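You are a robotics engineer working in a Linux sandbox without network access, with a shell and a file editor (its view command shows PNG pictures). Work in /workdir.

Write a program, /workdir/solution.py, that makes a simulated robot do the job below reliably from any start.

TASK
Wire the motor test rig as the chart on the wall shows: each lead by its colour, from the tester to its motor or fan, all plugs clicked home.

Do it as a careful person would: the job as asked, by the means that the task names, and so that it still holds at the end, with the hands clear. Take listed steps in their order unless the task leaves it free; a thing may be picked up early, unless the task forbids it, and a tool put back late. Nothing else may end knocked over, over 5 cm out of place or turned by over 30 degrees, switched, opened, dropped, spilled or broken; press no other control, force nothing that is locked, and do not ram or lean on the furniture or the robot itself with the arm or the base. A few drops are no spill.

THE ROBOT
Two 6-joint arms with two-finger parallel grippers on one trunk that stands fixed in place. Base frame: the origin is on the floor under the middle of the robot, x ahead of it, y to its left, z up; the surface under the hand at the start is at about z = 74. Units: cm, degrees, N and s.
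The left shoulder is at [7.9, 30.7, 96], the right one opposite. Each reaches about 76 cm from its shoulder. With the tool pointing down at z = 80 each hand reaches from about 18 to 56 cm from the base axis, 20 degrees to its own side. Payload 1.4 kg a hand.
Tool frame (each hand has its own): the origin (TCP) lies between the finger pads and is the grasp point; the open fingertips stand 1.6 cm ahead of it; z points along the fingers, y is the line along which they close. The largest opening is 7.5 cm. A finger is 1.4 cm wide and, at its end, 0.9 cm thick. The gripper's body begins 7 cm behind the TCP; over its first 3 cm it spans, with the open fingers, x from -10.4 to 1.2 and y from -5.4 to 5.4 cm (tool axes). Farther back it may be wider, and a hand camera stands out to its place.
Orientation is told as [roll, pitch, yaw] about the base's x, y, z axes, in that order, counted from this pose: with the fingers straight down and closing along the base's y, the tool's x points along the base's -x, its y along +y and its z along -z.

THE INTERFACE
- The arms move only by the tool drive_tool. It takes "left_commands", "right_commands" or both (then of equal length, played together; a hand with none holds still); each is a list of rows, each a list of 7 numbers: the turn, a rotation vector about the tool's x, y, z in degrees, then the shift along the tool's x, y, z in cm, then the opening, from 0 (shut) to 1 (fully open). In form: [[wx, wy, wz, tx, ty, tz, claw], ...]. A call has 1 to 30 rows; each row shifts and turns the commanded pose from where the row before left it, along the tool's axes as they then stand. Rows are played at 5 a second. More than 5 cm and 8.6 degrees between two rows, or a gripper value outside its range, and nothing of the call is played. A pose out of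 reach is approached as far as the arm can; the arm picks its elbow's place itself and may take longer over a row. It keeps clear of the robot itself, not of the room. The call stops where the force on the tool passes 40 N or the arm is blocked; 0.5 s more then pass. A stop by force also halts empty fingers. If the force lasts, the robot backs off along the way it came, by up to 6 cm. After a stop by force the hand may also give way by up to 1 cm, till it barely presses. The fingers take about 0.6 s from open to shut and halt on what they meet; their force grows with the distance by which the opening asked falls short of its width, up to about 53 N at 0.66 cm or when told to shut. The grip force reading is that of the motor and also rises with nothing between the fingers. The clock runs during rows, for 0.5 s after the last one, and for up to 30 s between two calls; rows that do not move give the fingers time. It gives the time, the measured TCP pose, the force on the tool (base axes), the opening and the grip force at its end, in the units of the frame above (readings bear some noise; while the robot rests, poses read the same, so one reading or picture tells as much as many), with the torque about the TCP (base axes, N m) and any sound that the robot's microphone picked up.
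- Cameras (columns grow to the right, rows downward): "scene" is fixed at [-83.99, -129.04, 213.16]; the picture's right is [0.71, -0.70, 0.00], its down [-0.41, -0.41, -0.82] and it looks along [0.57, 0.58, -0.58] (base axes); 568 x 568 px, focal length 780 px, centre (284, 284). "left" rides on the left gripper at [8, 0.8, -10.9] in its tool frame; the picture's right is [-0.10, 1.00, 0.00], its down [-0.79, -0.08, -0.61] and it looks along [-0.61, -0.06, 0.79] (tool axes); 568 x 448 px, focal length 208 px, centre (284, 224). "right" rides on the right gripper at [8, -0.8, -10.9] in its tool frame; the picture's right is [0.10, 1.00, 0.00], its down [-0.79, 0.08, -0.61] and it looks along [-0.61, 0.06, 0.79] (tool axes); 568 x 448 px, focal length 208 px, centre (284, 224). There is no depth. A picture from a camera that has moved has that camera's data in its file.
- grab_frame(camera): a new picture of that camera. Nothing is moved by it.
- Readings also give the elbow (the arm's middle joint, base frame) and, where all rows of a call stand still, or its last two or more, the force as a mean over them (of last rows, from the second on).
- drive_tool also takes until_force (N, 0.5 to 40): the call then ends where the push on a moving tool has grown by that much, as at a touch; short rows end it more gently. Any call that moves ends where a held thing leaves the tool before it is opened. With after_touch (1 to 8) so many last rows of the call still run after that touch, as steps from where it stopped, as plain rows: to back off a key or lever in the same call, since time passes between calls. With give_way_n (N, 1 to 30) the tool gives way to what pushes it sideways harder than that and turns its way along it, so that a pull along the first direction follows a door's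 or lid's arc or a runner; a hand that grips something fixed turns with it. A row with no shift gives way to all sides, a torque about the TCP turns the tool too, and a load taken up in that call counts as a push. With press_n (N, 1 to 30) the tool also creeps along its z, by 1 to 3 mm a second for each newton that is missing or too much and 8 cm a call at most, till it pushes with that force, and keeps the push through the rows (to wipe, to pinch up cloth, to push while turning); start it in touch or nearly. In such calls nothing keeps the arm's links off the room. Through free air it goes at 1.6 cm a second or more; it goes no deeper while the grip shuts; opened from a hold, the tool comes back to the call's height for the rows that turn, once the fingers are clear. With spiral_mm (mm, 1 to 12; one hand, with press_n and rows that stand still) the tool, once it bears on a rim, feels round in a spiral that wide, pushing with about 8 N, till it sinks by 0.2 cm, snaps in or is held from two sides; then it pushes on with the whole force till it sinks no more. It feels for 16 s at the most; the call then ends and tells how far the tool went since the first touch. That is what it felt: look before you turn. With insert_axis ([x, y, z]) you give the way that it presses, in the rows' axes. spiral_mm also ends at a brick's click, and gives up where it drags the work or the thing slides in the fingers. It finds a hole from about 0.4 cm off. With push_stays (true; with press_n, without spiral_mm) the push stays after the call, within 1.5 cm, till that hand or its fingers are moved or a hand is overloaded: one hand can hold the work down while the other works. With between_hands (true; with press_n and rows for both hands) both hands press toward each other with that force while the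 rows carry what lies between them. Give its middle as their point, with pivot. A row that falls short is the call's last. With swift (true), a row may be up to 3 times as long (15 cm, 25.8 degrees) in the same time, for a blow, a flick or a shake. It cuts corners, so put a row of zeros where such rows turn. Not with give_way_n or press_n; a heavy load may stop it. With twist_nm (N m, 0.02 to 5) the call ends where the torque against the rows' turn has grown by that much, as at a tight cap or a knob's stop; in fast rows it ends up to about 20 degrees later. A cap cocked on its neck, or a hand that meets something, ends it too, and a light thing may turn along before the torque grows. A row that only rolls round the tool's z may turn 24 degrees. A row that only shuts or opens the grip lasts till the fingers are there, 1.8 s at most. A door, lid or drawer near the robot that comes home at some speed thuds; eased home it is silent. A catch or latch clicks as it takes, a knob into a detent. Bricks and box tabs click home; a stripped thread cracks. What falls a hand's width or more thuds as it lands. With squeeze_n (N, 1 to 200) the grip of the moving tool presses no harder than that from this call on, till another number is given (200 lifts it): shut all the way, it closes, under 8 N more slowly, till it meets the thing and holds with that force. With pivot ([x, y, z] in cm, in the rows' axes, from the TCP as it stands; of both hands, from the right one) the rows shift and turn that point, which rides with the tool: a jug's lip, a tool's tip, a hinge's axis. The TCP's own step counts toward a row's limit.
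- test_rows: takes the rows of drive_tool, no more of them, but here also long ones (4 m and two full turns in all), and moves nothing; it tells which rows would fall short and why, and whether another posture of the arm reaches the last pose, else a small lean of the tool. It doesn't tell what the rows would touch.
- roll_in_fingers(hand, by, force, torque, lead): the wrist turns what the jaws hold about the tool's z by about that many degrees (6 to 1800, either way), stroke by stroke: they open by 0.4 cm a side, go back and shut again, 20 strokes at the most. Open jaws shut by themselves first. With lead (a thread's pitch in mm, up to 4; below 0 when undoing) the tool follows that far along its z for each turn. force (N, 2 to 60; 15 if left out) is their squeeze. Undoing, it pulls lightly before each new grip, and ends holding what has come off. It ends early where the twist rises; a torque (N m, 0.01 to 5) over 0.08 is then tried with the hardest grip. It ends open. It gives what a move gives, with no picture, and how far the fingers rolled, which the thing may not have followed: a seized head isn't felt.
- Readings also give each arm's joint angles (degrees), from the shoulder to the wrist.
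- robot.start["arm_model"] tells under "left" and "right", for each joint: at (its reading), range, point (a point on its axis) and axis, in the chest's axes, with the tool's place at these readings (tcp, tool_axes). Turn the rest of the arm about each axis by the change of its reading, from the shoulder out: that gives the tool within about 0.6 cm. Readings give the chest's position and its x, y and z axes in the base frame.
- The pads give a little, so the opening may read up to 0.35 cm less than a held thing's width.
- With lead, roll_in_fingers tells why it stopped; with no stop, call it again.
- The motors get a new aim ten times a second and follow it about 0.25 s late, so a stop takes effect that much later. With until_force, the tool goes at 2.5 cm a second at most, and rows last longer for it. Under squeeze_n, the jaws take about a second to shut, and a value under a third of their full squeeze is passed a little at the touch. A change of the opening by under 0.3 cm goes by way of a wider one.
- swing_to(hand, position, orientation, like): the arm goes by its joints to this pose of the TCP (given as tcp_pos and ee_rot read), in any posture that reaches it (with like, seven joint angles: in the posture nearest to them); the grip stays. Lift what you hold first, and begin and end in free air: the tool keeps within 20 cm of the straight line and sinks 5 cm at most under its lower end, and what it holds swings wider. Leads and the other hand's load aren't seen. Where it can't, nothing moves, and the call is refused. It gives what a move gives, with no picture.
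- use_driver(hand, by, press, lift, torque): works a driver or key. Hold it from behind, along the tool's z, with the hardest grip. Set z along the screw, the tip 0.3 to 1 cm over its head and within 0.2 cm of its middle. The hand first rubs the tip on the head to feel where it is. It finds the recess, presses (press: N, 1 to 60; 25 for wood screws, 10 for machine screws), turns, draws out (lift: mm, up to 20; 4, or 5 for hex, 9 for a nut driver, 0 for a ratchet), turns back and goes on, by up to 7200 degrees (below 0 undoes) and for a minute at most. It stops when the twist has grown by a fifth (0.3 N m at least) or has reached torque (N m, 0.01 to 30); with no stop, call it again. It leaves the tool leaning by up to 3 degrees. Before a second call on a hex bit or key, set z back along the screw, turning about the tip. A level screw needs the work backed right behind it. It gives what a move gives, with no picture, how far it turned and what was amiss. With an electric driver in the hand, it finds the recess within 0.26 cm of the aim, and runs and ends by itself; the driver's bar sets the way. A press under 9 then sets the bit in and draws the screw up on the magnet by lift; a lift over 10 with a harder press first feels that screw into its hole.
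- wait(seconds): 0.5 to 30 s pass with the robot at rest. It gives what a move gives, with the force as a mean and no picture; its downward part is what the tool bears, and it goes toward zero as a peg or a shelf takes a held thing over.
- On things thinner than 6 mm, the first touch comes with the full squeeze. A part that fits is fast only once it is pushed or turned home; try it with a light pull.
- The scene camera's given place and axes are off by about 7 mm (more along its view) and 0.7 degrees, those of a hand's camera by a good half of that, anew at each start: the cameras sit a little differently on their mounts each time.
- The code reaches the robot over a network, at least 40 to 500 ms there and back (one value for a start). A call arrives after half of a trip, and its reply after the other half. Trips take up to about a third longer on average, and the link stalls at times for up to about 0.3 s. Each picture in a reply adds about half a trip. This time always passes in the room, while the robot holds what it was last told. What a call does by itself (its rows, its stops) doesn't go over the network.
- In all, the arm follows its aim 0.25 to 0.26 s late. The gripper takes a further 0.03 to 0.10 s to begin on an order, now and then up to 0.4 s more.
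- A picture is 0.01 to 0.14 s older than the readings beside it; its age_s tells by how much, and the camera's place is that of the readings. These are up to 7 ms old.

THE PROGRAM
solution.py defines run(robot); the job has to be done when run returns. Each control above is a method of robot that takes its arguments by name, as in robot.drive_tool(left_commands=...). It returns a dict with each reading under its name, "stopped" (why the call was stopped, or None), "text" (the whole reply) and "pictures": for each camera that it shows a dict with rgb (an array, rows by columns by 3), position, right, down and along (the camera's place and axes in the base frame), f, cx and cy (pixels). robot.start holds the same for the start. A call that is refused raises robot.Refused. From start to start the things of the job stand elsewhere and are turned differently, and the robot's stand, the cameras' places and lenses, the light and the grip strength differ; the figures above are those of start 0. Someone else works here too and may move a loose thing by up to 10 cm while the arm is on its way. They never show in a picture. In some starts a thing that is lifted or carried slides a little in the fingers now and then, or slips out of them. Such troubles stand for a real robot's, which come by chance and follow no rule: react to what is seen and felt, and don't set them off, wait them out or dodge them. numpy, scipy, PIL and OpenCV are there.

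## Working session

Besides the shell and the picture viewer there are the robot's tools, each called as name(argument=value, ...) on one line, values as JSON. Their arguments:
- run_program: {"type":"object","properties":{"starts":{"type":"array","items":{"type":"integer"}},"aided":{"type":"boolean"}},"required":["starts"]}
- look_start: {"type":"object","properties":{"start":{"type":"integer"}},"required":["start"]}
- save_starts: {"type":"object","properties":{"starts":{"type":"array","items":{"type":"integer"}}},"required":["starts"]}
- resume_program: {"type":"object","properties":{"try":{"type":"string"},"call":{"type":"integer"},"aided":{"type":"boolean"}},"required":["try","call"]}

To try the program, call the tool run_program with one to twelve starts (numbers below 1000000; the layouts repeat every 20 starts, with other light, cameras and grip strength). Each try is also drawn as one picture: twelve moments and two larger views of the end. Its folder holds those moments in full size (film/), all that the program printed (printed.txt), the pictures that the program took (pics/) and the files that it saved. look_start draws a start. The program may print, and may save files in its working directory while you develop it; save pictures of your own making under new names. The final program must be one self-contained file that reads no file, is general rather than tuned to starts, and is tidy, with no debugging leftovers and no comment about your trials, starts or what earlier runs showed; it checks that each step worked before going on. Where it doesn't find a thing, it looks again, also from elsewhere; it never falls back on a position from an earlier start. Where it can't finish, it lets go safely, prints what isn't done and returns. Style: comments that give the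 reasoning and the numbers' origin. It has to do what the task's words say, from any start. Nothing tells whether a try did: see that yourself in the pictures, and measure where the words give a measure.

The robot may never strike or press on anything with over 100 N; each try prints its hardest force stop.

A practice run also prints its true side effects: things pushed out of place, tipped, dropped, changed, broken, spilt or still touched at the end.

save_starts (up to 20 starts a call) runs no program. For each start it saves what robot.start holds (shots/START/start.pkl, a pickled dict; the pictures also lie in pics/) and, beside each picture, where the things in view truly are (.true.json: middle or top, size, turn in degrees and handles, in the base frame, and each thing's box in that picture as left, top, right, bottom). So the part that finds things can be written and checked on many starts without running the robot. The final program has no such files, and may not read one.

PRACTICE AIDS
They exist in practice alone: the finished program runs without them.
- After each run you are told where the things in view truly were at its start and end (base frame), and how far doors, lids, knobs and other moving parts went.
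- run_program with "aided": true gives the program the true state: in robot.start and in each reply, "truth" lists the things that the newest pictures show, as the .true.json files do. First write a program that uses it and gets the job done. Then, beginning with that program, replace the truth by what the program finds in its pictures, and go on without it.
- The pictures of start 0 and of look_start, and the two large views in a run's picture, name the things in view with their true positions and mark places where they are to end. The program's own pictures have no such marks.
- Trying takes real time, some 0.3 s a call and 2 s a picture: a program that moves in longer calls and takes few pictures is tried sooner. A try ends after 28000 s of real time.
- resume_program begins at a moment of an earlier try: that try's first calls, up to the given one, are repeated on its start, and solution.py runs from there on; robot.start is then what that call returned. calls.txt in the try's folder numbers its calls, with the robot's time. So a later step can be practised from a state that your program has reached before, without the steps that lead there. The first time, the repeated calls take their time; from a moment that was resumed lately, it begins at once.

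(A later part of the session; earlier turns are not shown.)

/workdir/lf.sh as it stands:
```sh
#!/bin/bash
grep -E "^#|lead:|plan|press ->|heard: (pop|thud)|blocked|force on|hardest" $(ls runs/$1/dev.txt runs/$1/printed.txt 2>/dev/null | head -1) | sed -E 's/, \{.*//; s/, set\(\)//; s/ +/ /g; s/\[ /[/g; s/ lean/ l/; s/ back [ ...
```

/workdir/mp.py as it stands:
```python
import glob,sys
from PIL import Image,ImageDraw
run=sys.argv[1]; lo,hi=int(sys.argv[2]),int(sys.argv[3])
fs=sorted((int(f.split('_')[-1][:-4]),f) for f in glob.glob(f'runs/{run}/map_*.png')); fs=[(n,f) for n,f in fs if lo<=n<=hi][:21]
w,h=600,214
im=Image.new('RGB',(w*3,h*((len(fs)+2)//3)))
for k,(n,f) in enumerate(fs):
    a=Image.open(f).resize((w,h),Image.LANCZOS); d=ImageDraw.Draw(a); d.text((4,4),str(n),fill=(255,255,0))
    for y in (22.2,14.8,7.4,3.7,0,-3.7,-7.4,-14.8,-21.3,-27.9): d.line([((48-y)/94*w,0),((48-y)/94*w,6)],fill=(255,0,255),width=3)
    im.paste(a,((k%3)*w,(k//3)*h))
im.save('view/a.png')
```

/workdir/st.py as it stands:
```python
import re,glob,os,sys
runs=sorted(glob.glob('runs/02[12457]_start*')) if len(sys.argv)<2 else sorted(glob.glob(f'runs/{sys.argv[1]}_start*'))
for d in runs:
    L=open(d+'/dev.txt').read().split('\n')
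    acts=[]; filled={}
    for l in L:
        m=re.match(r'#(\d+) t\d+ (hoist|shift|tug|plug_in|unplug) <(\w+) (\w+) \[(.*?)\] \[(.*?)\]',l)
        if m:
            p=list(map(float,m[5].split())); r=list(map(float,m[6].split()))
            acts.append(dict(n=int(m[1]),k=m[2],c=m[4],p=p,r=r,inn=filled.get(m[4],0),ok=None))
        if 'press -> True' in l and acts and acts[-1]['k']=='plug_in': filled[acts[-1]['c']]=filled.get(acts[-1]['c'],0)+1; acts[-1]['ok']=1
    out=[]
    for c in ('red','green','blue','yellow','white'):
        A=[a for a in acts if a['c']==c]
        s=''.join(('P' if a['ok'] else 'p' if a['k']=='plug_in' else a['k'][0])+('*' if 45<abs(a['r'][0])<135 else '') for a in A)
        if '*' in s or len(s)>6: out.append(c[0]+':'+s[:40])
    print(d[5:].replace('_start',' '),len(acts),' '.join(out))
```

run_program(starts=[403,419,426,400,402,405,408,413,414,415,411,417], aided=true)

```text
start 403: the program ran to its end; ended at 1053 s after 693 calls; force stops 0; side effects: none; picture: runs/031_start403/film.png
truly, at the start (base frame, cm): red lead middle [24.9, -23.8, 74.3]; red plug middle [32.6, -16.0, 74.6], turned -58.0 degrees; red plug middle [35.3, -20.4, 74.6], turned -58.0 degrees; green lead middle [30.6, 7.8, 74.4]; green plug middle [39.5, 14.0, 74.6], turned -70.0 degrees; green plug middle [41.6, 9.1, 74.6], turned -69.0 degrees; blue lead middle [22.5, -34.5, 74.3]; blue plug middle [33.1, -31.7, 74.6], turned -89.0 degrees; blue plug middle [33.2, -36.9, 74.6], turned -89.0 degrees; yellow lead middle [30.7, 3.2, 74.4]; yellow plug middle [41.9, 2.0, 74.6], turned -109.0 degrees; yellow plug middle [39.3, -2.9, 74.6], turned -107.0 degrees; white lead middle [23.9, -7.1, 74.3]; white plug middle [34.7,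 -5.4, 74.6], turned -95.0 degrees; white plug middle [34.2, -10.6, 74.6], turned -95.0 degrees
truly, at the end (base frame, cm): red lead middle [34.9, 6.0, 76.1]; red plug middle [44.8, 13.5, 78.1], turned -90.0 degrees; red plug middle [44.8, -1.4, 78.0], turned -90.0 degrees; green lead middle [34.6, 0.3, 76.1]; green plug middle [44.8, 6.0, 78.1], turned -89.0 degrees; green plug middle [44.8, -5.1, 78.0], turned -90.0 degrees; blue lead middle [36.3, -16.2, 76.1]; blue plug middle [44.8, -23.4, 78.0], turned -92.0 degrees; blue plug middle [44.8, -8.9, 77.9], turned -87.0 degrees; yellow lead middle [35.2, -21.5, 75.7]; yellow plug middle [44.7, -12.5, 77.9], turned -90.0 degrees; white lead middle [37.0, -26.5, 76.9]; white plug middle [44.7, -36.5, 77.9], turned -91.0 degrees; white plug middle [44.8, -16.3, 77.9], turned -87.0 degrees; folded orange t-shirt middle [14.0, -66.6, 77.1], turned -89.0 degrees; folded orange t-shirt middle [14.3, -66.2, 75.0], turned -91.0 degrees
All ten plugs are clicked home.
rig [45.21 -9.55 78.34 -1.2 ] real 1518 cpu 59

start 419: the program ran to its end; ended at 1003 s after 695 calls; force stops 0; side effects: none; picture: runs/031_start419/film.png
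truly, at the start (base frame, cm): red lead middle [26.9, -10.1, 74.4]; red plug middle [37.1, -6.3, 74.6], turned -84.0 degrees; red plug middle [37.7, -11.4, 74.6], turned -84.0 degrees; green lead middle [21.0, 23.4, 74.3]; green plug middle [31.9, 24.4, 74.6], turned -99.0 degrees; green plug middle [31.1, 19.3, 74.6], turned -99.0 degrees; blue lead middle [16.2, -12.5, 74.2]; blue plug middle [27.1, -11.8, 74.6], turned -100.0 degrees; blue plug middle [26.3, -16.9, 74.6], turned -100.0 degrees; yellow lead middle [25.4, 14.9, 74.3]; yellow plug middle [35.9, 11.7, 74.6], turned -121.0 degrees; yellow plug middle [33.2, 7.2, 74.6], turned -121.0 degrees; white lead middle [32.2, 2.9, 74.3]; white plug middle [42.1, 8.2, 74.6], turned -85.0 degrees; white plug middle [42.6, 3.0, 74.6], turned -85.0 degrees
truly, at the end (base frame, cm): red lead middle [34.8, 16.6, 76.7]; red plug middle [44.8, 23.5, 78.2], turned -90.0 degrees; red plug middle [44.8, 8.6, 78.0], turned -90.0 degrees; green lead middle [34.6, 10.3, 76.0]; green plug middle [44.8, 16.0, 77.9], turned -90.0 degrees; green plug middle [44.8, 4.9, 78.0], turned -91.0 degrees; blue lead middle [36.3, -5.9, 76.4]; blue plug middle [44.8, -13.4, 78.0], turned -92.0 degrees; blue plug middle [44.8, 1.1, 78.1], turned -88.0 degrees; yellow lead middle [36.6, -11.2, 76.5]; yellow plug middle [44.9, -20.0, 78.0], turned -90.0 degrees; yellow plug middle [44.8, -2.5, 78.1], turned -89.0 degrees; white lead middle [37.2, -16.5, 76.7]; white plug middle [44.8, -26.4, 78.0], turned -91.0 degrees; white plug middle [44.8, -6.3, 78.1], turned -86.0 degrees; folded orange t-shirt middle [14.1, -56.6, 77.1], turned -89.0 degrees
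white lead: DROPPED on purpose
red lead: DROPPED on purpose
blue lead: DROPPED on purpose
blue lead: DROPPED on purpose
red lead: the fingers didn't close on the plug alone
All ten plugs are clicked home.
rig [45.43  1.77 78.2   1.13] real 1424 cpu 61

start 426: the program ran to its end; ended at 2176 s after 1464 calls; force stops 0; side effects: none; picture: runs/031_start426/film.png
truly, at the start (base frame, cm): red lead middle [21.4, -7.9, 74.4]; red plug middle [31.7, -3.6, 74.6], turned -82.0 degrees; red plug middle [32.2, -9.7, 74.6], turned -85.0 degrees; green lead middle [28.2, 14.2, 74.4]; green plug middle [38.9, 17.2, 74.6], turned -86.0 degrees; green plug middle [38.6, 13.2, 74.6], turned -80.0 degrees; blue lead middle [26.0, -32.0, 74.3]; blue plug middle [35.8, -27.2, 74.6], turned -78.0 degrees; blue plug middle [36.9, -32.2, 74.6], turned -78.0 degrees; yellow lead middle [29.3, 9.1, 74.3]; yellow plug middle [40.1, 7.0, 74.6], turned -113.0 degrees; yellow plug middle [37.9, 2.5, 74.6], turned -113.0 degrees; white lead middle [28.8, -3.2, 74.3]; white plug middle [39.7, -3.9, 74.6], turned -107.0 degrees; white plug middle [38.2, -8.9, 74.6], turned -102.0 degrees
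truly, at the end (base frame, cm): red lead middle [36.2, 11.0, 76.4]; red plug middle [44.8, 3.6, 78.1], turned -92.0 degrees; red plug middle [44.7, 18.4, 78.0], turned -88.0 degrees; green lead middle [35.0, 5.2, 76.0]; green plug middle [44.8, -0.1, 78.1], turned 90.0 degrees; green plug middle [44.8, 11.0, 78.1], turned 90.0 degrees; blue lead middle [20.7, -22.6, 75.8]; blue plug middle [26.5, -31.5, 74.8], turned 82.0 degrees; blue plug middle [27.7, -29.9, 74.9], turned -47.0 degrees; yellow lead middle [36.8, -16.2, 75.9]; yellow plug middle [44.8, -25.0, 78.1], turned -91.0 degrees; yellow plug middle [44.8, -7.6, 77.8], turned -87.0 degrees; white lead middle [35.5, -21.1, 76.3]; white plug middle [44.8, -11.2, 78.1], turned -90.0 degrees; white plug middle [44.7, -31.4, 78.1], turned -94.0 degrees; folded orange t-shirt middle [14.0, -61.6, 77.1], turned -89.0 degrees
green lead: DROPPED on purpose
green lead: DROPPED on purpose
red lead: DROPPED on purpose
blue lead: DROPPED on purpose
blue lead: the hand didn't get down to the plug
blue lead: the fingers rest on something
blue lead: the hand didn't get down to the plug
blue lead: the hand didn't get down to the plug
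blue lead: the hand didn't get down to the plug
blue lead: the hand didn't get down to the plug
blue lead: the hand didn't get down to the plug
blue lead: the fingers rest on something
blue lead: the hand didn't get down to the plug
blue lead: the fingers didn't close on the cable alone
blue lead: the fingers rest on something
green lead: the fingers rest on something
green lead: the hand didn't get down to the plug
blue lead: the hand didn't get down to the plug
blue lead: no plug is within reach
blue lead: the hand didn't get down to the plug
blue lead: no plug is within reach
blue lead: no plug is within reach
blue lead: no plug is within reach
blue lead: no plug is within reach
Not plugged in: tester Z, load Z
rig [47.49 -2.05 78.08  2.5 ] real 3357 cpu 195

start 400: the program ran to its end; ended at 1177 s after 697 calls; force stops 0; side effects: none; picture: runs/031_start400/film.png
truly, at the start (base frame, cm): red lead middle [28.6, -24.0, 74.4]; red plug middle [37.9, -19.1, 74.6], turned -83.0 degrees; red plug middle [40.2, -25.2, 74.6], turned -84.0 degrees; green lead middle [26.5, 14.6, 74.3]; green plug middle [37.4, 14.2, 74.6], turned -106.0 degrees; green plug middle [36.0, 9.2, 74.6], turned -106.0 degrees; blue lead middle [28.0, -28.3, 74.4]; blue plug middle [38.4, -31.3, 74.6], turned -120.0 degrees; blue plug middle [36.1, -35.8, 74.6], turned -119.0 degrees; yellow lead middle [36.0, -1.2, 74.3]; yellow plug middle [46.1, 3.3, 74.6], turned -79.0 degrees; yellow plug middle [46.7, -1.8, 74.6], turned -79.0 degrees; white lead middle [34.0, -8.9, 74.4]; white plug middle [44.5, -9.0, 74.6], turned -106.0 degrees; white plug middle [44.2, -13.4, 74.6], turned -106.0 degrees
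truly, at the end (base frame, cm): red lead middle [39.9, 5.9, 76.1]; red plug middle [49.8, 13.5, 78.0], turned -90.0 degrees; red plug middle [49.8, -1.4, 78.1], turned -90.0 degrees; green lead middle [39.5, 0.3, 76.2]; green plug middle [49.8, 6.0, 78.1], turned -89.0 degrees; green plug middle [49.8, -5.1, 78.1], turned -90.0 degrees; blue lead middle [41.2, -16.1, 76.3]; blue plug middle [49.8, -8.9, 78.0], turned 94.0 degrees; blue plug middle [49.8, -23.4, 77.9], turned 86.0 degrees; yellow lead middle [41.6, -21.5, 76.6]; yellow plug middle [49.8, -30.0, 78.0], turned -91.0 degrees; yellow plug middle [49.8, -12.6, 78.0], turned -87.0 degrees; white lead middle [40.5, -26.0, 76.2]; white plug middle [49.8, -16.2, 78.1], turned -88.0 degrees; white plug middle [49.8, -36.5, 78.0], turned -91.0 degrees; folded orange t-shirt middle [19.0, -66.6, 77.1], turned -89.0 degrees
white lead: DROPPED on purpose
red lead: DROPPED on purpose
blue lead: DROPPED on purpose
yellow lead: DROPPED on purpose
yellow lead: the plug isn't as it was
red lead: the plug isn't as it was
white lead: the fingers didn't close on the plug alone
All ten plugs are clicked home.
rig [50.47 -9.37 78.28 -1.08] real 1585 cpu 72

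start 402: the program ran to its end; ended at 777 s after 466 calls; force stops 0; side effects: none; picture: runs/031_start402/film.png
truly, at the start (base frame, cm): red lead middle [34.0, -12.3, 74.3]; red plug middle [44.4, -9.0, 74.6], turned -86.0 degrees; red plug middle [44.8, -14.2, 74.6], turned -86.0 degrees; green lead middle [33.7, 30.2, 74.3]; green plug middle [44.3, 27.5, 74.6], turned -118.0 degrees; green plug middle [41.8, 22.9, 74.6], turned -118.0 degrees; blue lead middle [27.3, -14.8, 74.4]; blue plug middle [37.4, -10.7, 74.6], turned -82.0 degrees; blue plug middle [38.3, -15.9, 74.6], turned -80.0 degrees; yellow lead middle [35.0, 7.4, 74.3]; yellow plug middle [44.5, 11.7, 74.6], turned -71.0 degrees; yellow plug middle [46.2, 6.8, 74.6], turned -71.0 degrees; white lead middle [30.5, 0.3, 74.3]; white plug middle [40.4, 4.9, 74.6], turned -79.0 degrees; white plug middle [41.4, -0.2, 74.6], turned -79.0 degrees
truly, at the end (base frame, cm): red lead middle [41.0, 16.0, 76.6]; red plug middle [49.8, 8.7, 78.0], turned -91.0 degrees; red plug middle [49.8, 23.4, 78.0], turned -88.0 degrees; green lead middle [39.6, 10.5, 76.3]; green plug middle [49.8, 16.0, 78.2], turned -90.0 degrees; green plug middle [49.8, 4.9, 78.0], turned -91.0 degrees; blue lead middle [39.8, -6.1, 76.0]; blue plug middle [49.8, 1.2, 78.0], turned -90.0 degrees; blue plug middle [49.7, -13.4, 78.0], turned -91.0 degrees; yellow lead middle [41.5, -11.0, 76.7]; yellow plug middle [49.8, -19.9, 78.0], turned -92.0 degrees; yellow plug middle [49.8, -2.6, 78.0], turned -87.0 degrees; white lead middle [40.4, -16.3, 76.4]; white plug middle [49.7, -6.2, 78.0], turned -87.0 degrees; white plug middle [49.8, -26.4, 78.1], turned -91.0 degrees; folded orange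 t-shirt middle [19.1, -56.6, 77.1], turned -89.0 degrees
blue lead: DROPPED on purpose
red lead: DROPPED on purpose
All ten plugs are clicked home.
rig [49.71  2.93 78.33  2.25] real 1010 cpu 41

start 405: the program ran to its end; ended at 1202 s after 876 calls; force stops 0; side effects: none; picture: runs/031_start405/film.png
truly, at the start (base frame, cm): red lead middle [25.1, -10.8, 74.3]; red plug middle [35.5, -6.8, 74.6], turned -81.0 degrees; red plug middle [35.9, -11.9, 74.6], turned -82.0 degrees; green lead middle [15.1, 14.6, 74.1]; green plug middle [25.9, 16.9, 74.6], turned -92.0 degrees; green plug middle [25.4, 11.5, 74.6], turned -91.0 degrees; blue lead middle [30.4, -19.0, 74.3]; blue plug middle [40.9, -20.0, 74.6], turned -111.0 degrees; blue plug middle [39.9, -25.2, 74.6], turned -113.0 degrees; yellow lead middle [31.7, 15.6, 74.3]; yellow plug middle [42.5, 17.5, 74.6], turned -94.0 degrees; yellow plug middle [42.3, 12.3, 74.6], turned -94.0 degrees; white lead middle [30.3, 7.1, 74.3]; white plug middle [41.3, 8.0, 74.6], turned -101.0 degrees; white plug middle [40.3, 2.9, 74.6], turned -101.0 degrees
truly, at the end (base frame, cm): red lead middle [34.9, 16.2, 76.2]; red plug middle [44.8, 23.5, 78.2], turned -90.0 degrees; red plug middle [44.8, 8.6, 78.1], turned -91.0 degrees; green lead middle [35.6, 10.5, 76.5]; green plug middle [44.8, 4.9, 78.1], turned -90.0 degrees; green plug middle [44.8, 16.0, 78.1], turned -88.0 degrees; blue lead middle [36.2, -6.0, 76.6]; blue plug middle [44.8, -13.4, 78.1], turned -92.0 degrees; blue plug middle [44.8, 1.2, 77.9], turned -90.0 degrees; yellow lead middle [35.1, -11.3, 76.0]; yellow plug middle [44.7, -2.5, 78.0], turned -88.0 degrees; yellow plug middle [44.7, -20.0, 78.1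], turned -90.0 degrees; white lead middle [37.1, -16.0, 76.2]; white plug middle [44.8, -26.4, 78.0], turned -92.0 degrees; white plug middle [44.8, -6.2, 78.1], turned -89.0 degrees; folded orange t-shirt middle [14.1, -56.6, 77.1], turned -89.0 degrees
white lead: DROPPED on purpose
white lead: DROPPED on purpose
white lead: DROPPED on purpose
white lead: DROPPED on purpose
All ten plugs are clicked home.
rig [45.62  2.14 78.3   1.62] real 1774 cpu 93

start 408: the program ran to its end; ended at 1016 s after 668 calls; force stops 2, the hardest at 45 N; side effects: none; picture: runs/031_start408/film.png
truly, at the start (base frame, cm): red lead middle [29.3, -23.8, 74.3]; red plug middle [36.8, -16.2, 74.6], turned -63.0 degrees; red plug middle [39.9, -20.4, 74.6], turned -58.0 degrees; green lead middle [24.4, 0.3, 74.3]; green plug middle [33.5, 6.3, 74.6], turned -70.0 degrees; green plug middle [35.2, 1.4, 74.6], turned -70.0 degrees; blue lead middle [24.9, -27.1, 74.4]; blue plug middle [35.9, -26.0, 74.6], turned -97.0 degrees; blue plug middle [35.0, -30.9, 74.6], turned -94.0 degrees; yellow lead middle [35.5, 3.2, 74.4]; yellow plug middle [44.7, 9.6, 74.6], turned -76.0 degrees; yellow plug middle [46.0, 4.5, 74.6], turned -76.0 degrees; white lead middle [36.2, -4.7, 74.3]; white plug middle [47.1, -4.9, 74.6], turned -105.0 degrees; white plug middle [45.8, -9.9, 74.6], turned -105.0 degrees
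truly, at the end (base frame, cm): red lead middle [39.8, 5.9, 76.4]; red plug middle [49.8, -1.4, 78.0], turned 90.0 degrees; red plug middle [49.8, 13.5, 78.0], turned 91.0 degrees; green lead middle [39.6, 0.3, 76.2]; green plug middle [49.8, 6.0, 78.0], turned -89.0 degrees; green plug middle [49.8, -5.1, 78.1], turned -90.0 degrees; blue lead middle [39.9, -16.0, 76.0]; blue plug middle [49.8, -8.9, 78.0], turned -88.0 degrees; blue plug middle [49.8, -23.4, 77.9], turned -93.0 degrees; yellow lead middle [40.2, -21.6, 75.9]; yellow plug middle [49.8, -12.5, 78.1], turned -90.0 degrees; yellow plug middle [49.7, -29.9, 78.1], turned -94.0 degrees; white lead middle [41.8, -26.2, 77.3]; white plug middle [49.8, -36.5, 78.0], turned -91.0 degrees; white plug middle [49.8, -16.2, 78.1], turned -88.0 degrees; folded orange t-shirt middle [19.0, -66.6, 77.1], turned -89.0 degrees
yellow lead: the plug didn't click home
yellow lead: the fingers didn't close on the plug alone
white lead: the plug didn't click home
All ten plugs are clicked home.
rig [ 49.48 -10.93  78.66  -3.18] real 1445 cpu 58

start 413: the program ran to its end; ended at 1130 s after 828 calls; force stops 0; side effects: none; picture: runs/031_start413/film.png
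truly, at the start (base frame, cm): red lead middle [24.0, -22.9, 74.3]; red plug middle [33.1, -16.8, 74.6], turned -70.0 degrees; red plug middle [34.9, -21.7, 74.6], turned -70.0 degrees; green lead middle [18.7, 17.8, 74.3]; green plug middle [29.5, 16.3, 74.6], turned -112.0 degrees; green plug middle [27.6, 11.5, 74.6], turned -112.0 degrees; blue lead middle [15.7, -25.4, 74.4]; blue plug middle [26.0, -29.0, 74.6], turned -123.0 degrees; blue plug middle [23.1, -33.4, 74.6], turned -123.0 degrees; yellow lead middle [25.9, 6.9, 74.3]; yellow plug middle [36.0, 11.8, 74.6], turned -86.0 degrees; yellow plug middle [36.4, 6.7, 74.6], turned -86.0 degrees; white lead middle [25.1, -6.8, 74.3]; white plug middle [35.1, -2.2, 74.6], turned -79.0 degrees; white plug middle [36.1, -7.3, 74.6], turned -79.0 degrees
truly, at the end (base frame, cm): red lead middle [31.1, 6.0, 76.4]; red plug middle [39.8, -1.4, 78.0], turned -90.0 degrees; red plug middle [39.8, 13.4, 78.0], turned -88.0 degrees; green lead middle [30.8, 0.0, 76.3]; green plug middle [39.8, 6.0, 78.0], turned 90.0 degrees; green plug middle [39.8, -5.1, 78.0], turned 90.0 degrees; blue lead middle [29.9, -16.7, 76.0]; blue plug middle [39.7, -8.8, 78.0], turned -89.0 degrees; blue plug middle [39.9, -23.5, 78.0], turned -90.0 degrees; yellow lead middle [31.7, -21.3, 76.6]; yellow plug middle [39.9, -30.0, 78.0], turned -90.0 degrees; yellow plug middle [39.8, -12.5, 78.0], turned -89.0 degrees; white lead middle [18.8, -50.9, 76.1]; white plug middle [21.4, -41.0, 74.6], turned -23.0 degrees; white plug middle [18.5, -41.2, 74.7], turned 14.0 degrees; folded orange t-shirt middle [9.1, -66.6, 77.1], turned -89.0 degrees
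blue lead: DROPPED on purpose
white lead: DROPPED on purpose
white lead: no plug is within reach
white lead: no plug is within reach
white lead: no plug is within reach
white lead: no plug is within reach
white lead: no plug is within reach
white lead: no plug is within reach
white lead: no plug is within reach
white lead: no plug is within reach
white lead: no plug is within reach
white lead: no plug is within reach
white lead: no plug is within reach
white lead: no plug is within reach
white lead: no plug is within reach
white lead: no plug is within reach
white lead: no plug is within reach
white lead: no plug is within reach
white lead: no plug is within reach
white lead: no plug is within reach
white lead: no plug is within reach
Not plugged in: tester FAN, load FAN
rig [39.91 -8.54 78.26  0.17] real 1604 cpu 102

start 414: the program ran to its end; ended at 786 s after 560 calls; force stops 0; side effects: none; picture: runs/031_start414/film.png
truly, at the start (base frame, cm): red lead middle [35.9, -11.3, 74.3]; red plug middle [46.8, -10.4, 74.6], turned -99.0 degrees; red plug middle [46.0, -15.5, 74.6], turned -99.0 degrees; green lead middle [33.2, 25.7, 74.3]; green plug middle [43.3, 30.0, 74.6], turned -81.0 degrees; green plug middle [44.1, 24.9, 74.6], turned -81.0 degrees; blue lead middle [31.3, -25.3, 74.3]; blue plug middle [42.2, -24.0, 74.6], turned -97.0 degrees; blue plug middle [41.6, -29.1, 74.6], turned -97.0 degrees; yellow lead middle [30.4, 7.5, 74.3]; yellow plug middle [40.5, 11.8, 74.6], turned -81.0 degrees; yellow plug middle [41.4, 6.6, 74.6], turned -81.0 degrees; white lead middle [33.5, -0.3, 74.3]; white plug middle [44.2, 1.8, 74.6], turned -93.0 degrees; white plug middle [44.0, -3.4, 74.6], turned -93.0 degrees
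truly, at the end (base frame, cm): red lead middle [41.1, 16.0, 76.5]; red plug middle [49.8, 8.6, 78.0], turned -90.0 degrees; red plug middle [49.7, 23.4, 78.1], turned -87.0 degrees; green lead middle [39.5, 10.3, 76.2]; green plug middle [49.8, 16.0, 78.0], turned -89.0 degrees; green plug middle [49.7, 4.9, 78.1], turned -90.0 degrees; blue lead middle [41.3, -6.0, 76.4]; blue plug middle [49.8, -13.4, 78.1], turned -92.0 degrees; blue plug middle [49.8, 1.2, 78.1], turned -90.0 degrees; yellow lead middle [41.6, -11.2, 76.4]; yellow plug middle [49.8, -19.9, 78.0], turned -91.0 degrees; yellow plug middle [49.8, -2.6, 78.0], turned -87.0 degrees; white lead middle [40.5, -16.1, 76.1]; white plug middle [49.8, -6.2, 78.1], turned -89.0 degrees; white plug middle [49.8, -26.4, 78.0], turned -94.0 degrees; folded orange t-shirt middle [19.1, -56.6, 77.1], turned -89.0 degrees
blue lead: DROPPED on purpose
blue lead: the hand didn't get down to the plug
blue lead: DROPPED on purpose
white lead: DROPPED on purpose
white lead: DROPPED on purpose
All ten plugs are clicked home.
rig [51.16  0.99 78.41  0.28] real 1079 cpu 51

start 415: the program ran to its end; ended at 1104 s after 709 calls; force stops 0; side effects: none; picture: runs/031_start415/film.png
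truly, at the start (base frame, cm): red lead middle [31.2, -10.0, 74.3]; red plug middle [41.3, -14.1, 74.6], turned -126.0 degrees; red plug middle [38.3, -18.3, 74.6], turned -126.0 degrees; green lead middle [28.1, 20.6, 74.3]; green plug middle [38.5, 24.1, 74.6], turned -85.0 degrees; green plug middle [38.9, 18.9, 74.6], turned -85.0 degrees; blue lead middle [22.6, -23.7, 74.3]; blue plug middle [33.5, -25.1, 74.6], turned -111.0 degrees; blue plug middle [31.6, -30.0, 74.6], turned -111.0 degrees; yellow lead middle [22.1, 4.3, 74.4]; yellow plug middle [32.9, 8.2, 74.6], turned -79.0 degrees; yellow plug middle [32.4, 2.5, 74.8], turned -83.0 degrees; white lead middle [27.8, 0.2, 74.3]; white plug middle [38.5, -1.1, 74.6], turned -112.0 degrees; white plug middle [36.9, -6.2, 74.6], turned -111.0 degrees
truly, at the end (base frame, cm): red lead middle [36.1, 11.1, 76.4]; red plug middle [44.8, 3.6, 77.9], turned -90.0 degrees; red plug middle [44.7, 18.5, 78.1], turned -89.0 degrees; green lead middle [34.6, 5.3, 76.0]; green plug middle [44.8, 11.0, 78.0], turned -89.0 degrees; green plug middle [44.8, -0.1, 78.1], turned -90.0 degrees; blue lead middle [34.8, -11.4, 76.0]; blue plug middle [44.7, -18.5, 77.9], turned 91.0 degrees; blue plug middle [44.8, -3.9, 78.0], turned 93.0 degrees; yellow lead middle [35.0, -16.3, 76.4]; yellow plug middle [44.7, -7.6, 78.0], turned -87.0 degrees; yellow plug middle [44.8, -24.9, 78.2], turned -91.0 degrees; white lead middle [35.4, -21.4, 76.4]; white plug middle [44.8, -11.3, 78.1], turned -86.0 degrees; folded orange t-shirt middle [14.1, -61.6, 77.1], turned -89.0 degrees; folded orange t-shirt middle [14.4, -61.2, 75.0], turned -91.0 degrees
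red lead: DROPPED on purpose
blue lead: DROPPED on purpose
blue lead: DROPPED on purpose
blue lead: DROPPED on purpose
All ten plugs are clicked home.
rig [46.04 -3.68 78.18  0.13] real 1491 cpu 73

start 411: the program ran to its end; ended at 1288 s after 807 calls; force stops 0; side effects: none; picture: runs/031_start411/film.png
truly, at the start (base frame, cm): red lead middle [27.9, -12.2, 74.3]; red plug middle [38.5, -9.6, 74.6], turned -90.0 degrees; red plug middle [38.5, -14.8, 74.6], turned -90.0 degrees; green lead middle [24.1, 22.5, 74.3]; green plug middle [35.0, 23.0, 74.6], turned -101.0 degrees; green plug middle [34.0, 17.9, 74.6], turned -101.0 degrees; blue lead middle [32.2, -22.6, 74.3]; blue plug middle [42.8, -19.7, 74.6], turned -88.0 degrees; blue plug middle [42.9, -24.9, 74.6], turned -88.0 degrees; yellow lead middle [29.7, 13.1, 74.3]; yellow plug middle [40.6, 11.8, 74.6], turned -110.0 degrees; yellow plug middle [38.8, 6.9, 74.6], turned -110.0 degrees; white lead middle [34.6, -4.6, 74.3]; white plug middle [45.5, -3.2, 74.6], turned -96.0 degrees; white plug middle [44.9, -8.4, 74.6], turned -96.0 degrees
truly, at the end (base frame, cm): red lead middle [39.8, 16.1, 76.1]; red plug middle [49.8, 23.5, 78.0], turned -90.0 degrees; red plug middle [49.7, 8.7, 78.0], turned -92.0 degrees; green lead middle [39.6, 10.6, 76.0]; green plug middle [49.7, 16.0, 78.0], turned -90.0 degrees; green plug middle [49.8, 4.9, 78.0], turned -90.0 degrees; blue lead middle [41.4, -5.7, 77.1]; blue plug middle [49.8, 1.2, 78.0], turned 90.0 degrees; blue plug middle [49.8, -13.4, 78.0], turned -91.0 degrees; yellow lead middle [41.7, -11.3, 76.3]; yellow plug middle [49.8, -2.6, 78.0], turned -88.0 degrees; white lead middle [40.5, -16.5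, 76.0]; white plug middle [49.7, -6.3, 78.0], turned -86.0 degrees; folded orange t-shirt middle [19.0, -56.7, 77.1], turned -89.0 degrees; folded orange t-shirt middle [19.3, -56.2, 75.0], turned -91.0 degrees
blue lead: DROPPED on purpose
blue lead: DROPPED on purpose
blue lead: DROPPED on purpose
blue lead: DROPPED on purpose
blue lead: the hand didn't get down to the plug
All ten plugs are clicked home.
rig [51.87 -0.69 78.14 -2.05] real 1889 cpu 76

start 417: the program ran to its end; ended at 3374 s after 2391 calls; force stops 0; side effects: none; picture: runs/031_start417/film.png
truly, at the start (base frame, cm): red lead middle [26.1, -14.7, 74.3]; red plug middle [35.4, -8.9, 74.6], turned -72.0 degrees; red plug middle [37.0, -13.8, 74.6], turned -72.0 degrees; green lead middle [16.1, 21.1, 74.3]; green plug middle [26.9, 22.8, 74.6], turned -95.0 degrees; green plug middle [26.4, 17.6, 74.6], turned -95.0 degrees; blue lead middle [26.2, -29.6, 74.3]; blue plug middle [35.7, -24.1, 74.6], turned -74.0 degrees; blue plug middle [37.1, -29.1, 74.6], turned -74.0 degrees; yellow lead middle [24.5, 10.0, 74.3]; yellow plug middle [33.8, 15.9, 74.6], turned -72.0 degrees; yellow plug middle [35.4, 10.9, 74.6], turned -72.0 degrees; white lead middle [25.1, 0.2, 74.3]; white plug middle [35.3, 4.1, 74.6], turned -83.0 degrees; white plug middle [36.0, -1.0, 74.6], turned -83.0 degrees
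truly, at the end (base frame, cm): red lead middle [31.2, 16.1, 76.5]; red plug middle [39.8, 8.6, 78.1], turned -90.0 degrees; red plug middle [39.8, 23.4, 78.0], turned -88.0 degrees; green lead middle [29.6, 10.8, 76.0]; green plug middle [39.7, 16.0, 78.1], turned -90.0 degrees; green plug middle [39.8, 4.9, 77.9], turned -90.0 degrees; blue lead middle [27.2, -18.4, 76.1]; blue plug middle [35.3, -26.4, 74.8], turned 111.0 degrees; blue plug middle [38.1, -13.1, 75.1], turned 3.0 degrees; yellow lead middle [30.1, -10.4, 75.9]; yellow plug middle [39.7, -2.6, 77.9], turned -87.0 degrees; yellow plug middle [39.8, -20.0, 77.9], turned -90.0 degrees; white lead middle [33.0, -16.5, 76.4]; white plug middle [39.8, -6.2, 78.1], turned 91.0 degrees; white plug middle [39.8, -26.4, 78.0], turned 89.0 degrees; folded orange t-shirt middle [9.1, -56.6, 77.1], turned -89.0 degrees
blue lead: DROPPED on purpose
blue lead: DROPPED on purpose
blue lead: DROPPED on purpose
yellow lead: DROPPED on purpose
blue lead: the plug isn't as it was
blue lead: the plug isn't as it was
blue lead: the hand didn't get down to the plug
blue lead: the hand didn't get down to the plug
blue lead: the hand didn't get down to the plug
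blue lead: the hand didn't get down to the plug
white lead: the hand didn't get down to the plug
white lead: the fingers didn't close on the plug alone
white lead: the fingers didn't close on the plug alone
white lead: the hand didn't get down to the plug
white lead: the hand didn't get down to the plug
white lead: the plug isn't as it was
Not plugged in: tester Z, load Z
rig [41.82 -0.21 78.21 -2.31] real 4974 cpu 244
```

```bash
cd /workdir; python3 st.py 031; ./lf.sh 031_start413 100 | cut -c1-150 | sed 's/PLAN //; s/ 0s$//' | paste -sd' ' | sed 's/ (\x27/\n(\x27/g' | grep -v "no plug is within" | sed 's/  */ /g' | tail -n +1 | cut -c1-170 | grep -v "^('\(FAN\|tester\|load\)" | head -30; python3 mp.py 031_start413 0 900
```

```text
031 400 24 r:hhPps*P y:PppuhPP
031 402 15 
031 403 19 w:hPs*s*P
031 405 31 y:htsPtsP w:Pppuhptshth*h*PP
031 408 18 
031 411 28 b:hhhhhpshPs*s*uhPP
031 413 17 g:hh*hPP b:hh*PP
031 414 18 
031 415 23 b:sPsuhhPpP
031 417 98 b:hpshssPsuhPtppuhstsssPs*s*s*uPttsPts*ush y:PpssuhhPPuhPP w:PPusththh*hhhhhhs*sssPstuhhPss*us*s*ssPs
031 419 23 r:hPsuh*h*PP
031 426 57 r:hs*s*hhhhPP g:hhhthhhhhhhhPP b:hhttth*h*h*s*s*h*s*h*s*th*h*h* y:hhhhhhPP w:hhhhhhPP

('white', -36) caught br rb_ awkward #18 hoist <right white [-5 6 -3] [1 -3 10] l 40> -36
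('blue', -22) caught br bw_ rb_ awkward #50 hoist <right blue [-14 -20 -3] [3 -0 -33] l -10> -22 { #68 heard: thud} !! DROPPED on purpose
('blue', -20) caught rb_ wb_ awkward bw 1s #80 hoist <right blue [-4 -18 -3] [87 4 4] l 40> -20
('white', -37) caught rb_ wb_ awkward w #109 hoist <right white [-9 -37 -3] [3 -1 -100] l 40> -37 { #119 heard: thud} !! DROPPED on purpose
('red', 8) caught rb_ awkward w #205 hoist <right red [-6 -12 -3] [-2 -2 20] l 20> 8
('red', 37) caught awkward w #243 hoist <left red [-5 2 -3] [-0 -0 -13] l 40> 37
('blue', None) caught gr_ awkward w #274 plug_in <right blue [-5 -18 -3] [1 -2 -19] l 50>
('blue', None) caught gr_ awkward w #308 plug_in <right blue [-5 -24 -3] [3 -2 -67] l 50>
('yellow', None) caught gr_ awkward w #342 plug_in <right yellow [-4 15 -3] [-1 -1 4] l 50>
('yellow', None) caught gr_ awkward w #377 plug_in <right yellow [-6 15 -3] [-2 0 41] l 50>
('green', 23) caught gr_ awkward w #412 hoist <left green [-13 20 -3] [-5 -1 -21] l 0> 23
('green', 24) caught rg_ awkward gw #446 hoist <left green [-7 19 -2] [85 -2 -17 ] l 20> 24
('green', 22) caught awkward gw #480 hoist <left green [-5 19 -3] [-4 -1 1] l 40> 22
('green', None) caught awkward w #511 plug_in <left green [-3 18 -3] [-1 0 1] l 50>
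('green', None) caught awkward w #545 plug_in <right green [-8 16 -3 ] [-2 3 70] l 50>
('red', None) caught awkward w #581 plug_in <left red [-4 32 -3] [-2 -0 36] l 50>
('red', None) caught awkward w #615 plug_in <left red [-8 37 -3] [2 -0 43] l 50>
```

View /workdir/view/a.png

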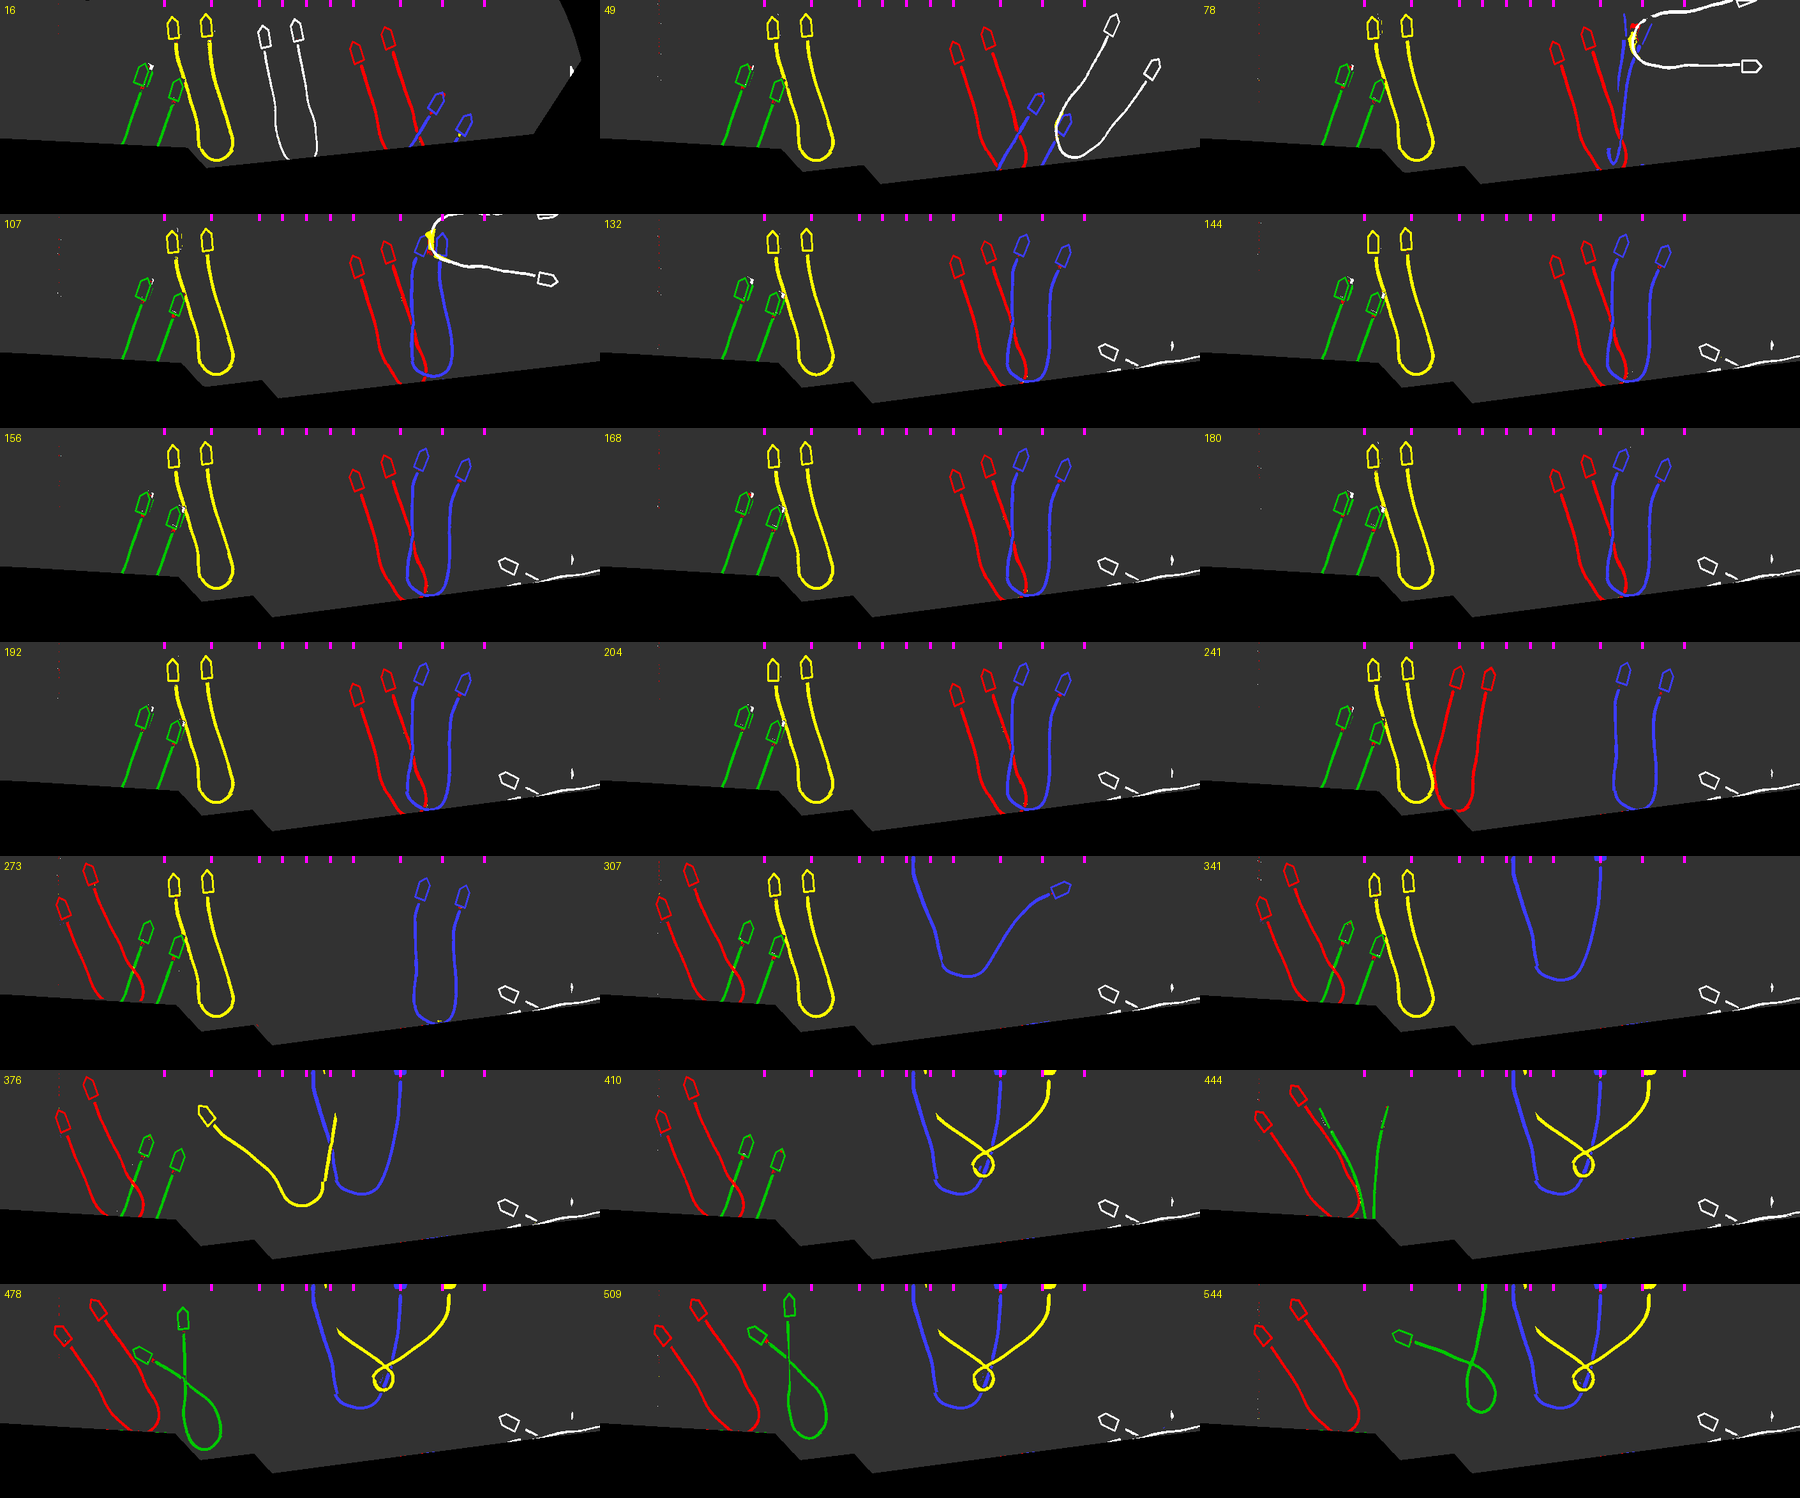

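```bash
cd /workdir && cat > l2.sh <<'E'
#!/bin/bash
./lf.sh $1 100 | sed 's/ [0-9]*s$//; s/ caught / C:/; s/ awkward/ A:/; s/ *l -\?[0-9]*>/>/' | tr -d "'" | awk '/^PLAN/{printf "\n%s", substr($0,6); next} {printf "%s", $0}' | sed 's/  */ /g; s/\[ /[/g; s/ \]/]/g' | cut -c1-${2:-150}; echo
E
chmod +x l2.sh; ./l2.sh 031_start426 135 | head -48; python3 mp.py 031_start426 0 900
```

```text
(green, 19) C:gy rw wr_ yg_ A: #15 hoist <left green [-7 17 -3] [2 -1 10]> 19 { #25 heard: thud} !! DROPPED on purpose
(green, 25) C:gy rw wr_ yg_ A: g #35 hoist <left green [-10 24 -3] [-2 0 64]> 25 { #45 heard: thud} !! DROPPED on purpose
(green, 23) C:gy rw wr_ yg_ A: g #55 hoist <left green [-14 29 -3] [-3 -0 41]> 23
(blue, -36) C:rw wr_ A: #82 hoist <right blue [-10 -23 -3] [-1 -1 13]> -36
(red, 31) C:rw wr_ A: #113 hoist <left red [-13 -5 -3] [-1 -2 5]> 31 { #123 heard: thud} !! DROPPED on purpose
(red, 31) C:rw wr yg_ A: r #137 shift <left red [-12 0 -3] [84 -2 23]> 7
(red, 31) C:rg_ rw ry wr_ yr_ A: r #159 shift <left red [-3 14 -3] [91 -0 22]> 7
(blue, -36) C:rg_ rw ry wr_ yr A: #179 hoist <right blue [-7 -29 -3] [-0 -0 -5]> -36 { #189 heard: thud} !! DROPPED on purpose
(blue, -36) C:rg_ rw ry wr_ yr_ A: b #203 tug <right blue [-11 -37 -3] [0 0 -54]> [-4 5 0]
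(blue, -36) C:rg_ rw ry wr_ yr_ A: b #224 tug <right blue [-17 -32 -3] [0 0 -60]> [-3 6 0]
(blue, -36) C:rg_ rw ry wr_ yr_ A: b #243 tug <right blue [-19 -27 -3] [0 0 -63]> [-3 6 0]
(blue, -36) C:rg_ rw ry wr_ yr_ A: b #260 hoist <right blue [-19 -27 -3] [89 -1 -43]> -36 { #265 stopped in row 2 (right hand): the for
(blue, -36) C:rg_ rw ry wr_ yr_ A: b #276 hoist <right blue [-19 -27 -3] [90 -0 -43]> -36 !! the fingers rest on something
(blue, -36) C:rg_ rw ry wr_ yr_ A: b #292 hoist <right blue [-17 -26 -2] [90 -3 -47]> -36 { #297 stopped in row 2 (right hand): the for
(blue, -36) C:rg_ rw ry wr_ yr_ A: b #308 shift <right blue [-17 -26 -2] [89 -3 -47]> -18 { #313 stopped in row 2 (right hand): the for
(blue, -36) C:rg_ rw ry wr_ yr_ A: b #324 shift <right blue [-19 -27 -3] [89 -1 -43]> -27 { #329 stopped in row 2 (right hand): the for
(red, 31) C:rg_ rw ry wr_ yr_ A: b #339 hoist <left red [-10 0 -3] [2 -1 -43]> 31
(yellow, 8) C:yg_ A: b #367 hoist <right yellow [-7 6 -3] [-2 -1 -24]> 8
(yellow, 7) C:wy_ A: b #399 hoist <right yellow [-5 4 -3] [0 -0 3]> 7
(white, -3) C:wy_ A: b #429 hoist <right white [-6 -0 -2] [1 -0 -16]> -3
(blue, -36) C:gw_ yw_ A: b #459 hoist <right blue [-18 -26 -2] [86 -0 -45]> -36 { #464 stopped in row 2 (right hand): the force on the 
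(blue, -36) C:gw_ yw_ A: b #475 shift <right blue [-18 -26 -2] [86 -0 -46]> -18 { #480 stopped in row 2 (right hand): the force on the 
(blue, -36) C:gw_ yw_ A: b #491 hoist <right blue [-17 -26 -2] [91 -1 -46]> -36 !! the fingers rest on something
(blue, -36) C:gw_ yw_ A: b #507 shift <right blue [-19 -27 -3] [96 -2 -42]> -27 { #512 stopped in row 2 (right hand): the force on the 
(white, -5) C:gw_ yw_ A: b #524 hoist <left white [-8 14 -3] [3 -0 -2]> -5
(red, 31) C:awkward b #554 hoist <left red [-3 25 -3] [1 -1 5]> 31
(blue, -36) C:awkward b #581 tug <right blue [-20 -23 -3] [0 0 -52]> [-1 2 0] { #585 stopped in row 2 (right hand): the force on the to
(blue, -36) C:awkward b #598 hoist <right blue [-19 -27 -3] [95 -2 -42]> -36 !! the fingers rest on something
(red, 31) C:awkward b #615 hoist <left red [-6 27 -4] [-0 0 14]> 31
(red, 33) C:gr_ A: rb #649 hoist <left red [-6 27 -4] [-2 2 20]> 33
(green, 22) C:awkward b #677 tug <left green [-14 19 -3] [0 0 28]> [-6 -3 -0]
(green, 20) C:awkward b #692 hoist <left green [-12 19 -3] [-3 1 6]> 20 !! the fingers rest on something
(green, 20) C:awkward b #706 hoist <left green [-14 20 -3] [-1 -4 36]> 20 { #711 stopped in row 2 (left hand): the force on the tool ch
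(green, 20) C:awkward gb #720 hoist <left green [-12 19 -3] [-2 1 5]> 20
(green, 42) C:rg_ A: gb #752 hoist <left green [-15 29 -3] [0 -1 45]> 42
(yellow, 8) C:awkward b #786 hoist <left yellow [-8 6 -3] [-2 -2 6]> 8
(yellow, 7) C:wy_ A: b #818 hoist <left yellow [-8 3 -3] [-2 -0 17]> 7
(white, -4) C:wy_ A: b #850 hoist <left white [-8 -1 -3] [-1 -0 -11]> -4
(white, -4) C:wy_ yw_ A: b #881 hoist <right white [-6 -1 -3] [-2 -0 -7]> -4
(blue, -36) C:yw_ A: b #915 hoist <right blue [-19 -27 -3] [89 -1 -42]> -36 { #920 stopped in row 2 (right hand): the force on the tool
(green, 23) C:yw_ A: b #934 hoist <left green [-8 44 -4] [-3 7 -23]> 23
(green, 22) C:rg_ yw_ A: gb #965 hoist <left green [-22 15 -3] [-2 -3 -63]> 22
(blue, -36) C:rg_ yw_ A: b 0s !! no plug is within reach
(green, 22) C:rg_ yw_ A: gb #1001 hoist <left green [-11 26 -3] [2 2 -21]> 22
(green, 23) C:rg_ yw_ A: gb #1031 hoist <left green [-11 17 -3] [-0 -1 15]> 23
(blue, -36) C:rg_ yw_ A: b #1058 hoist <right blue [-19 -27 -3] [90 -1 -42]> -36 { #1063 stopped in row 2 (right hand): the force on th
(white, -4) C:rg_ yw_ A: b #1074 hoist <right white [-8 -1 -3] [-1 2 -8]> -4
```

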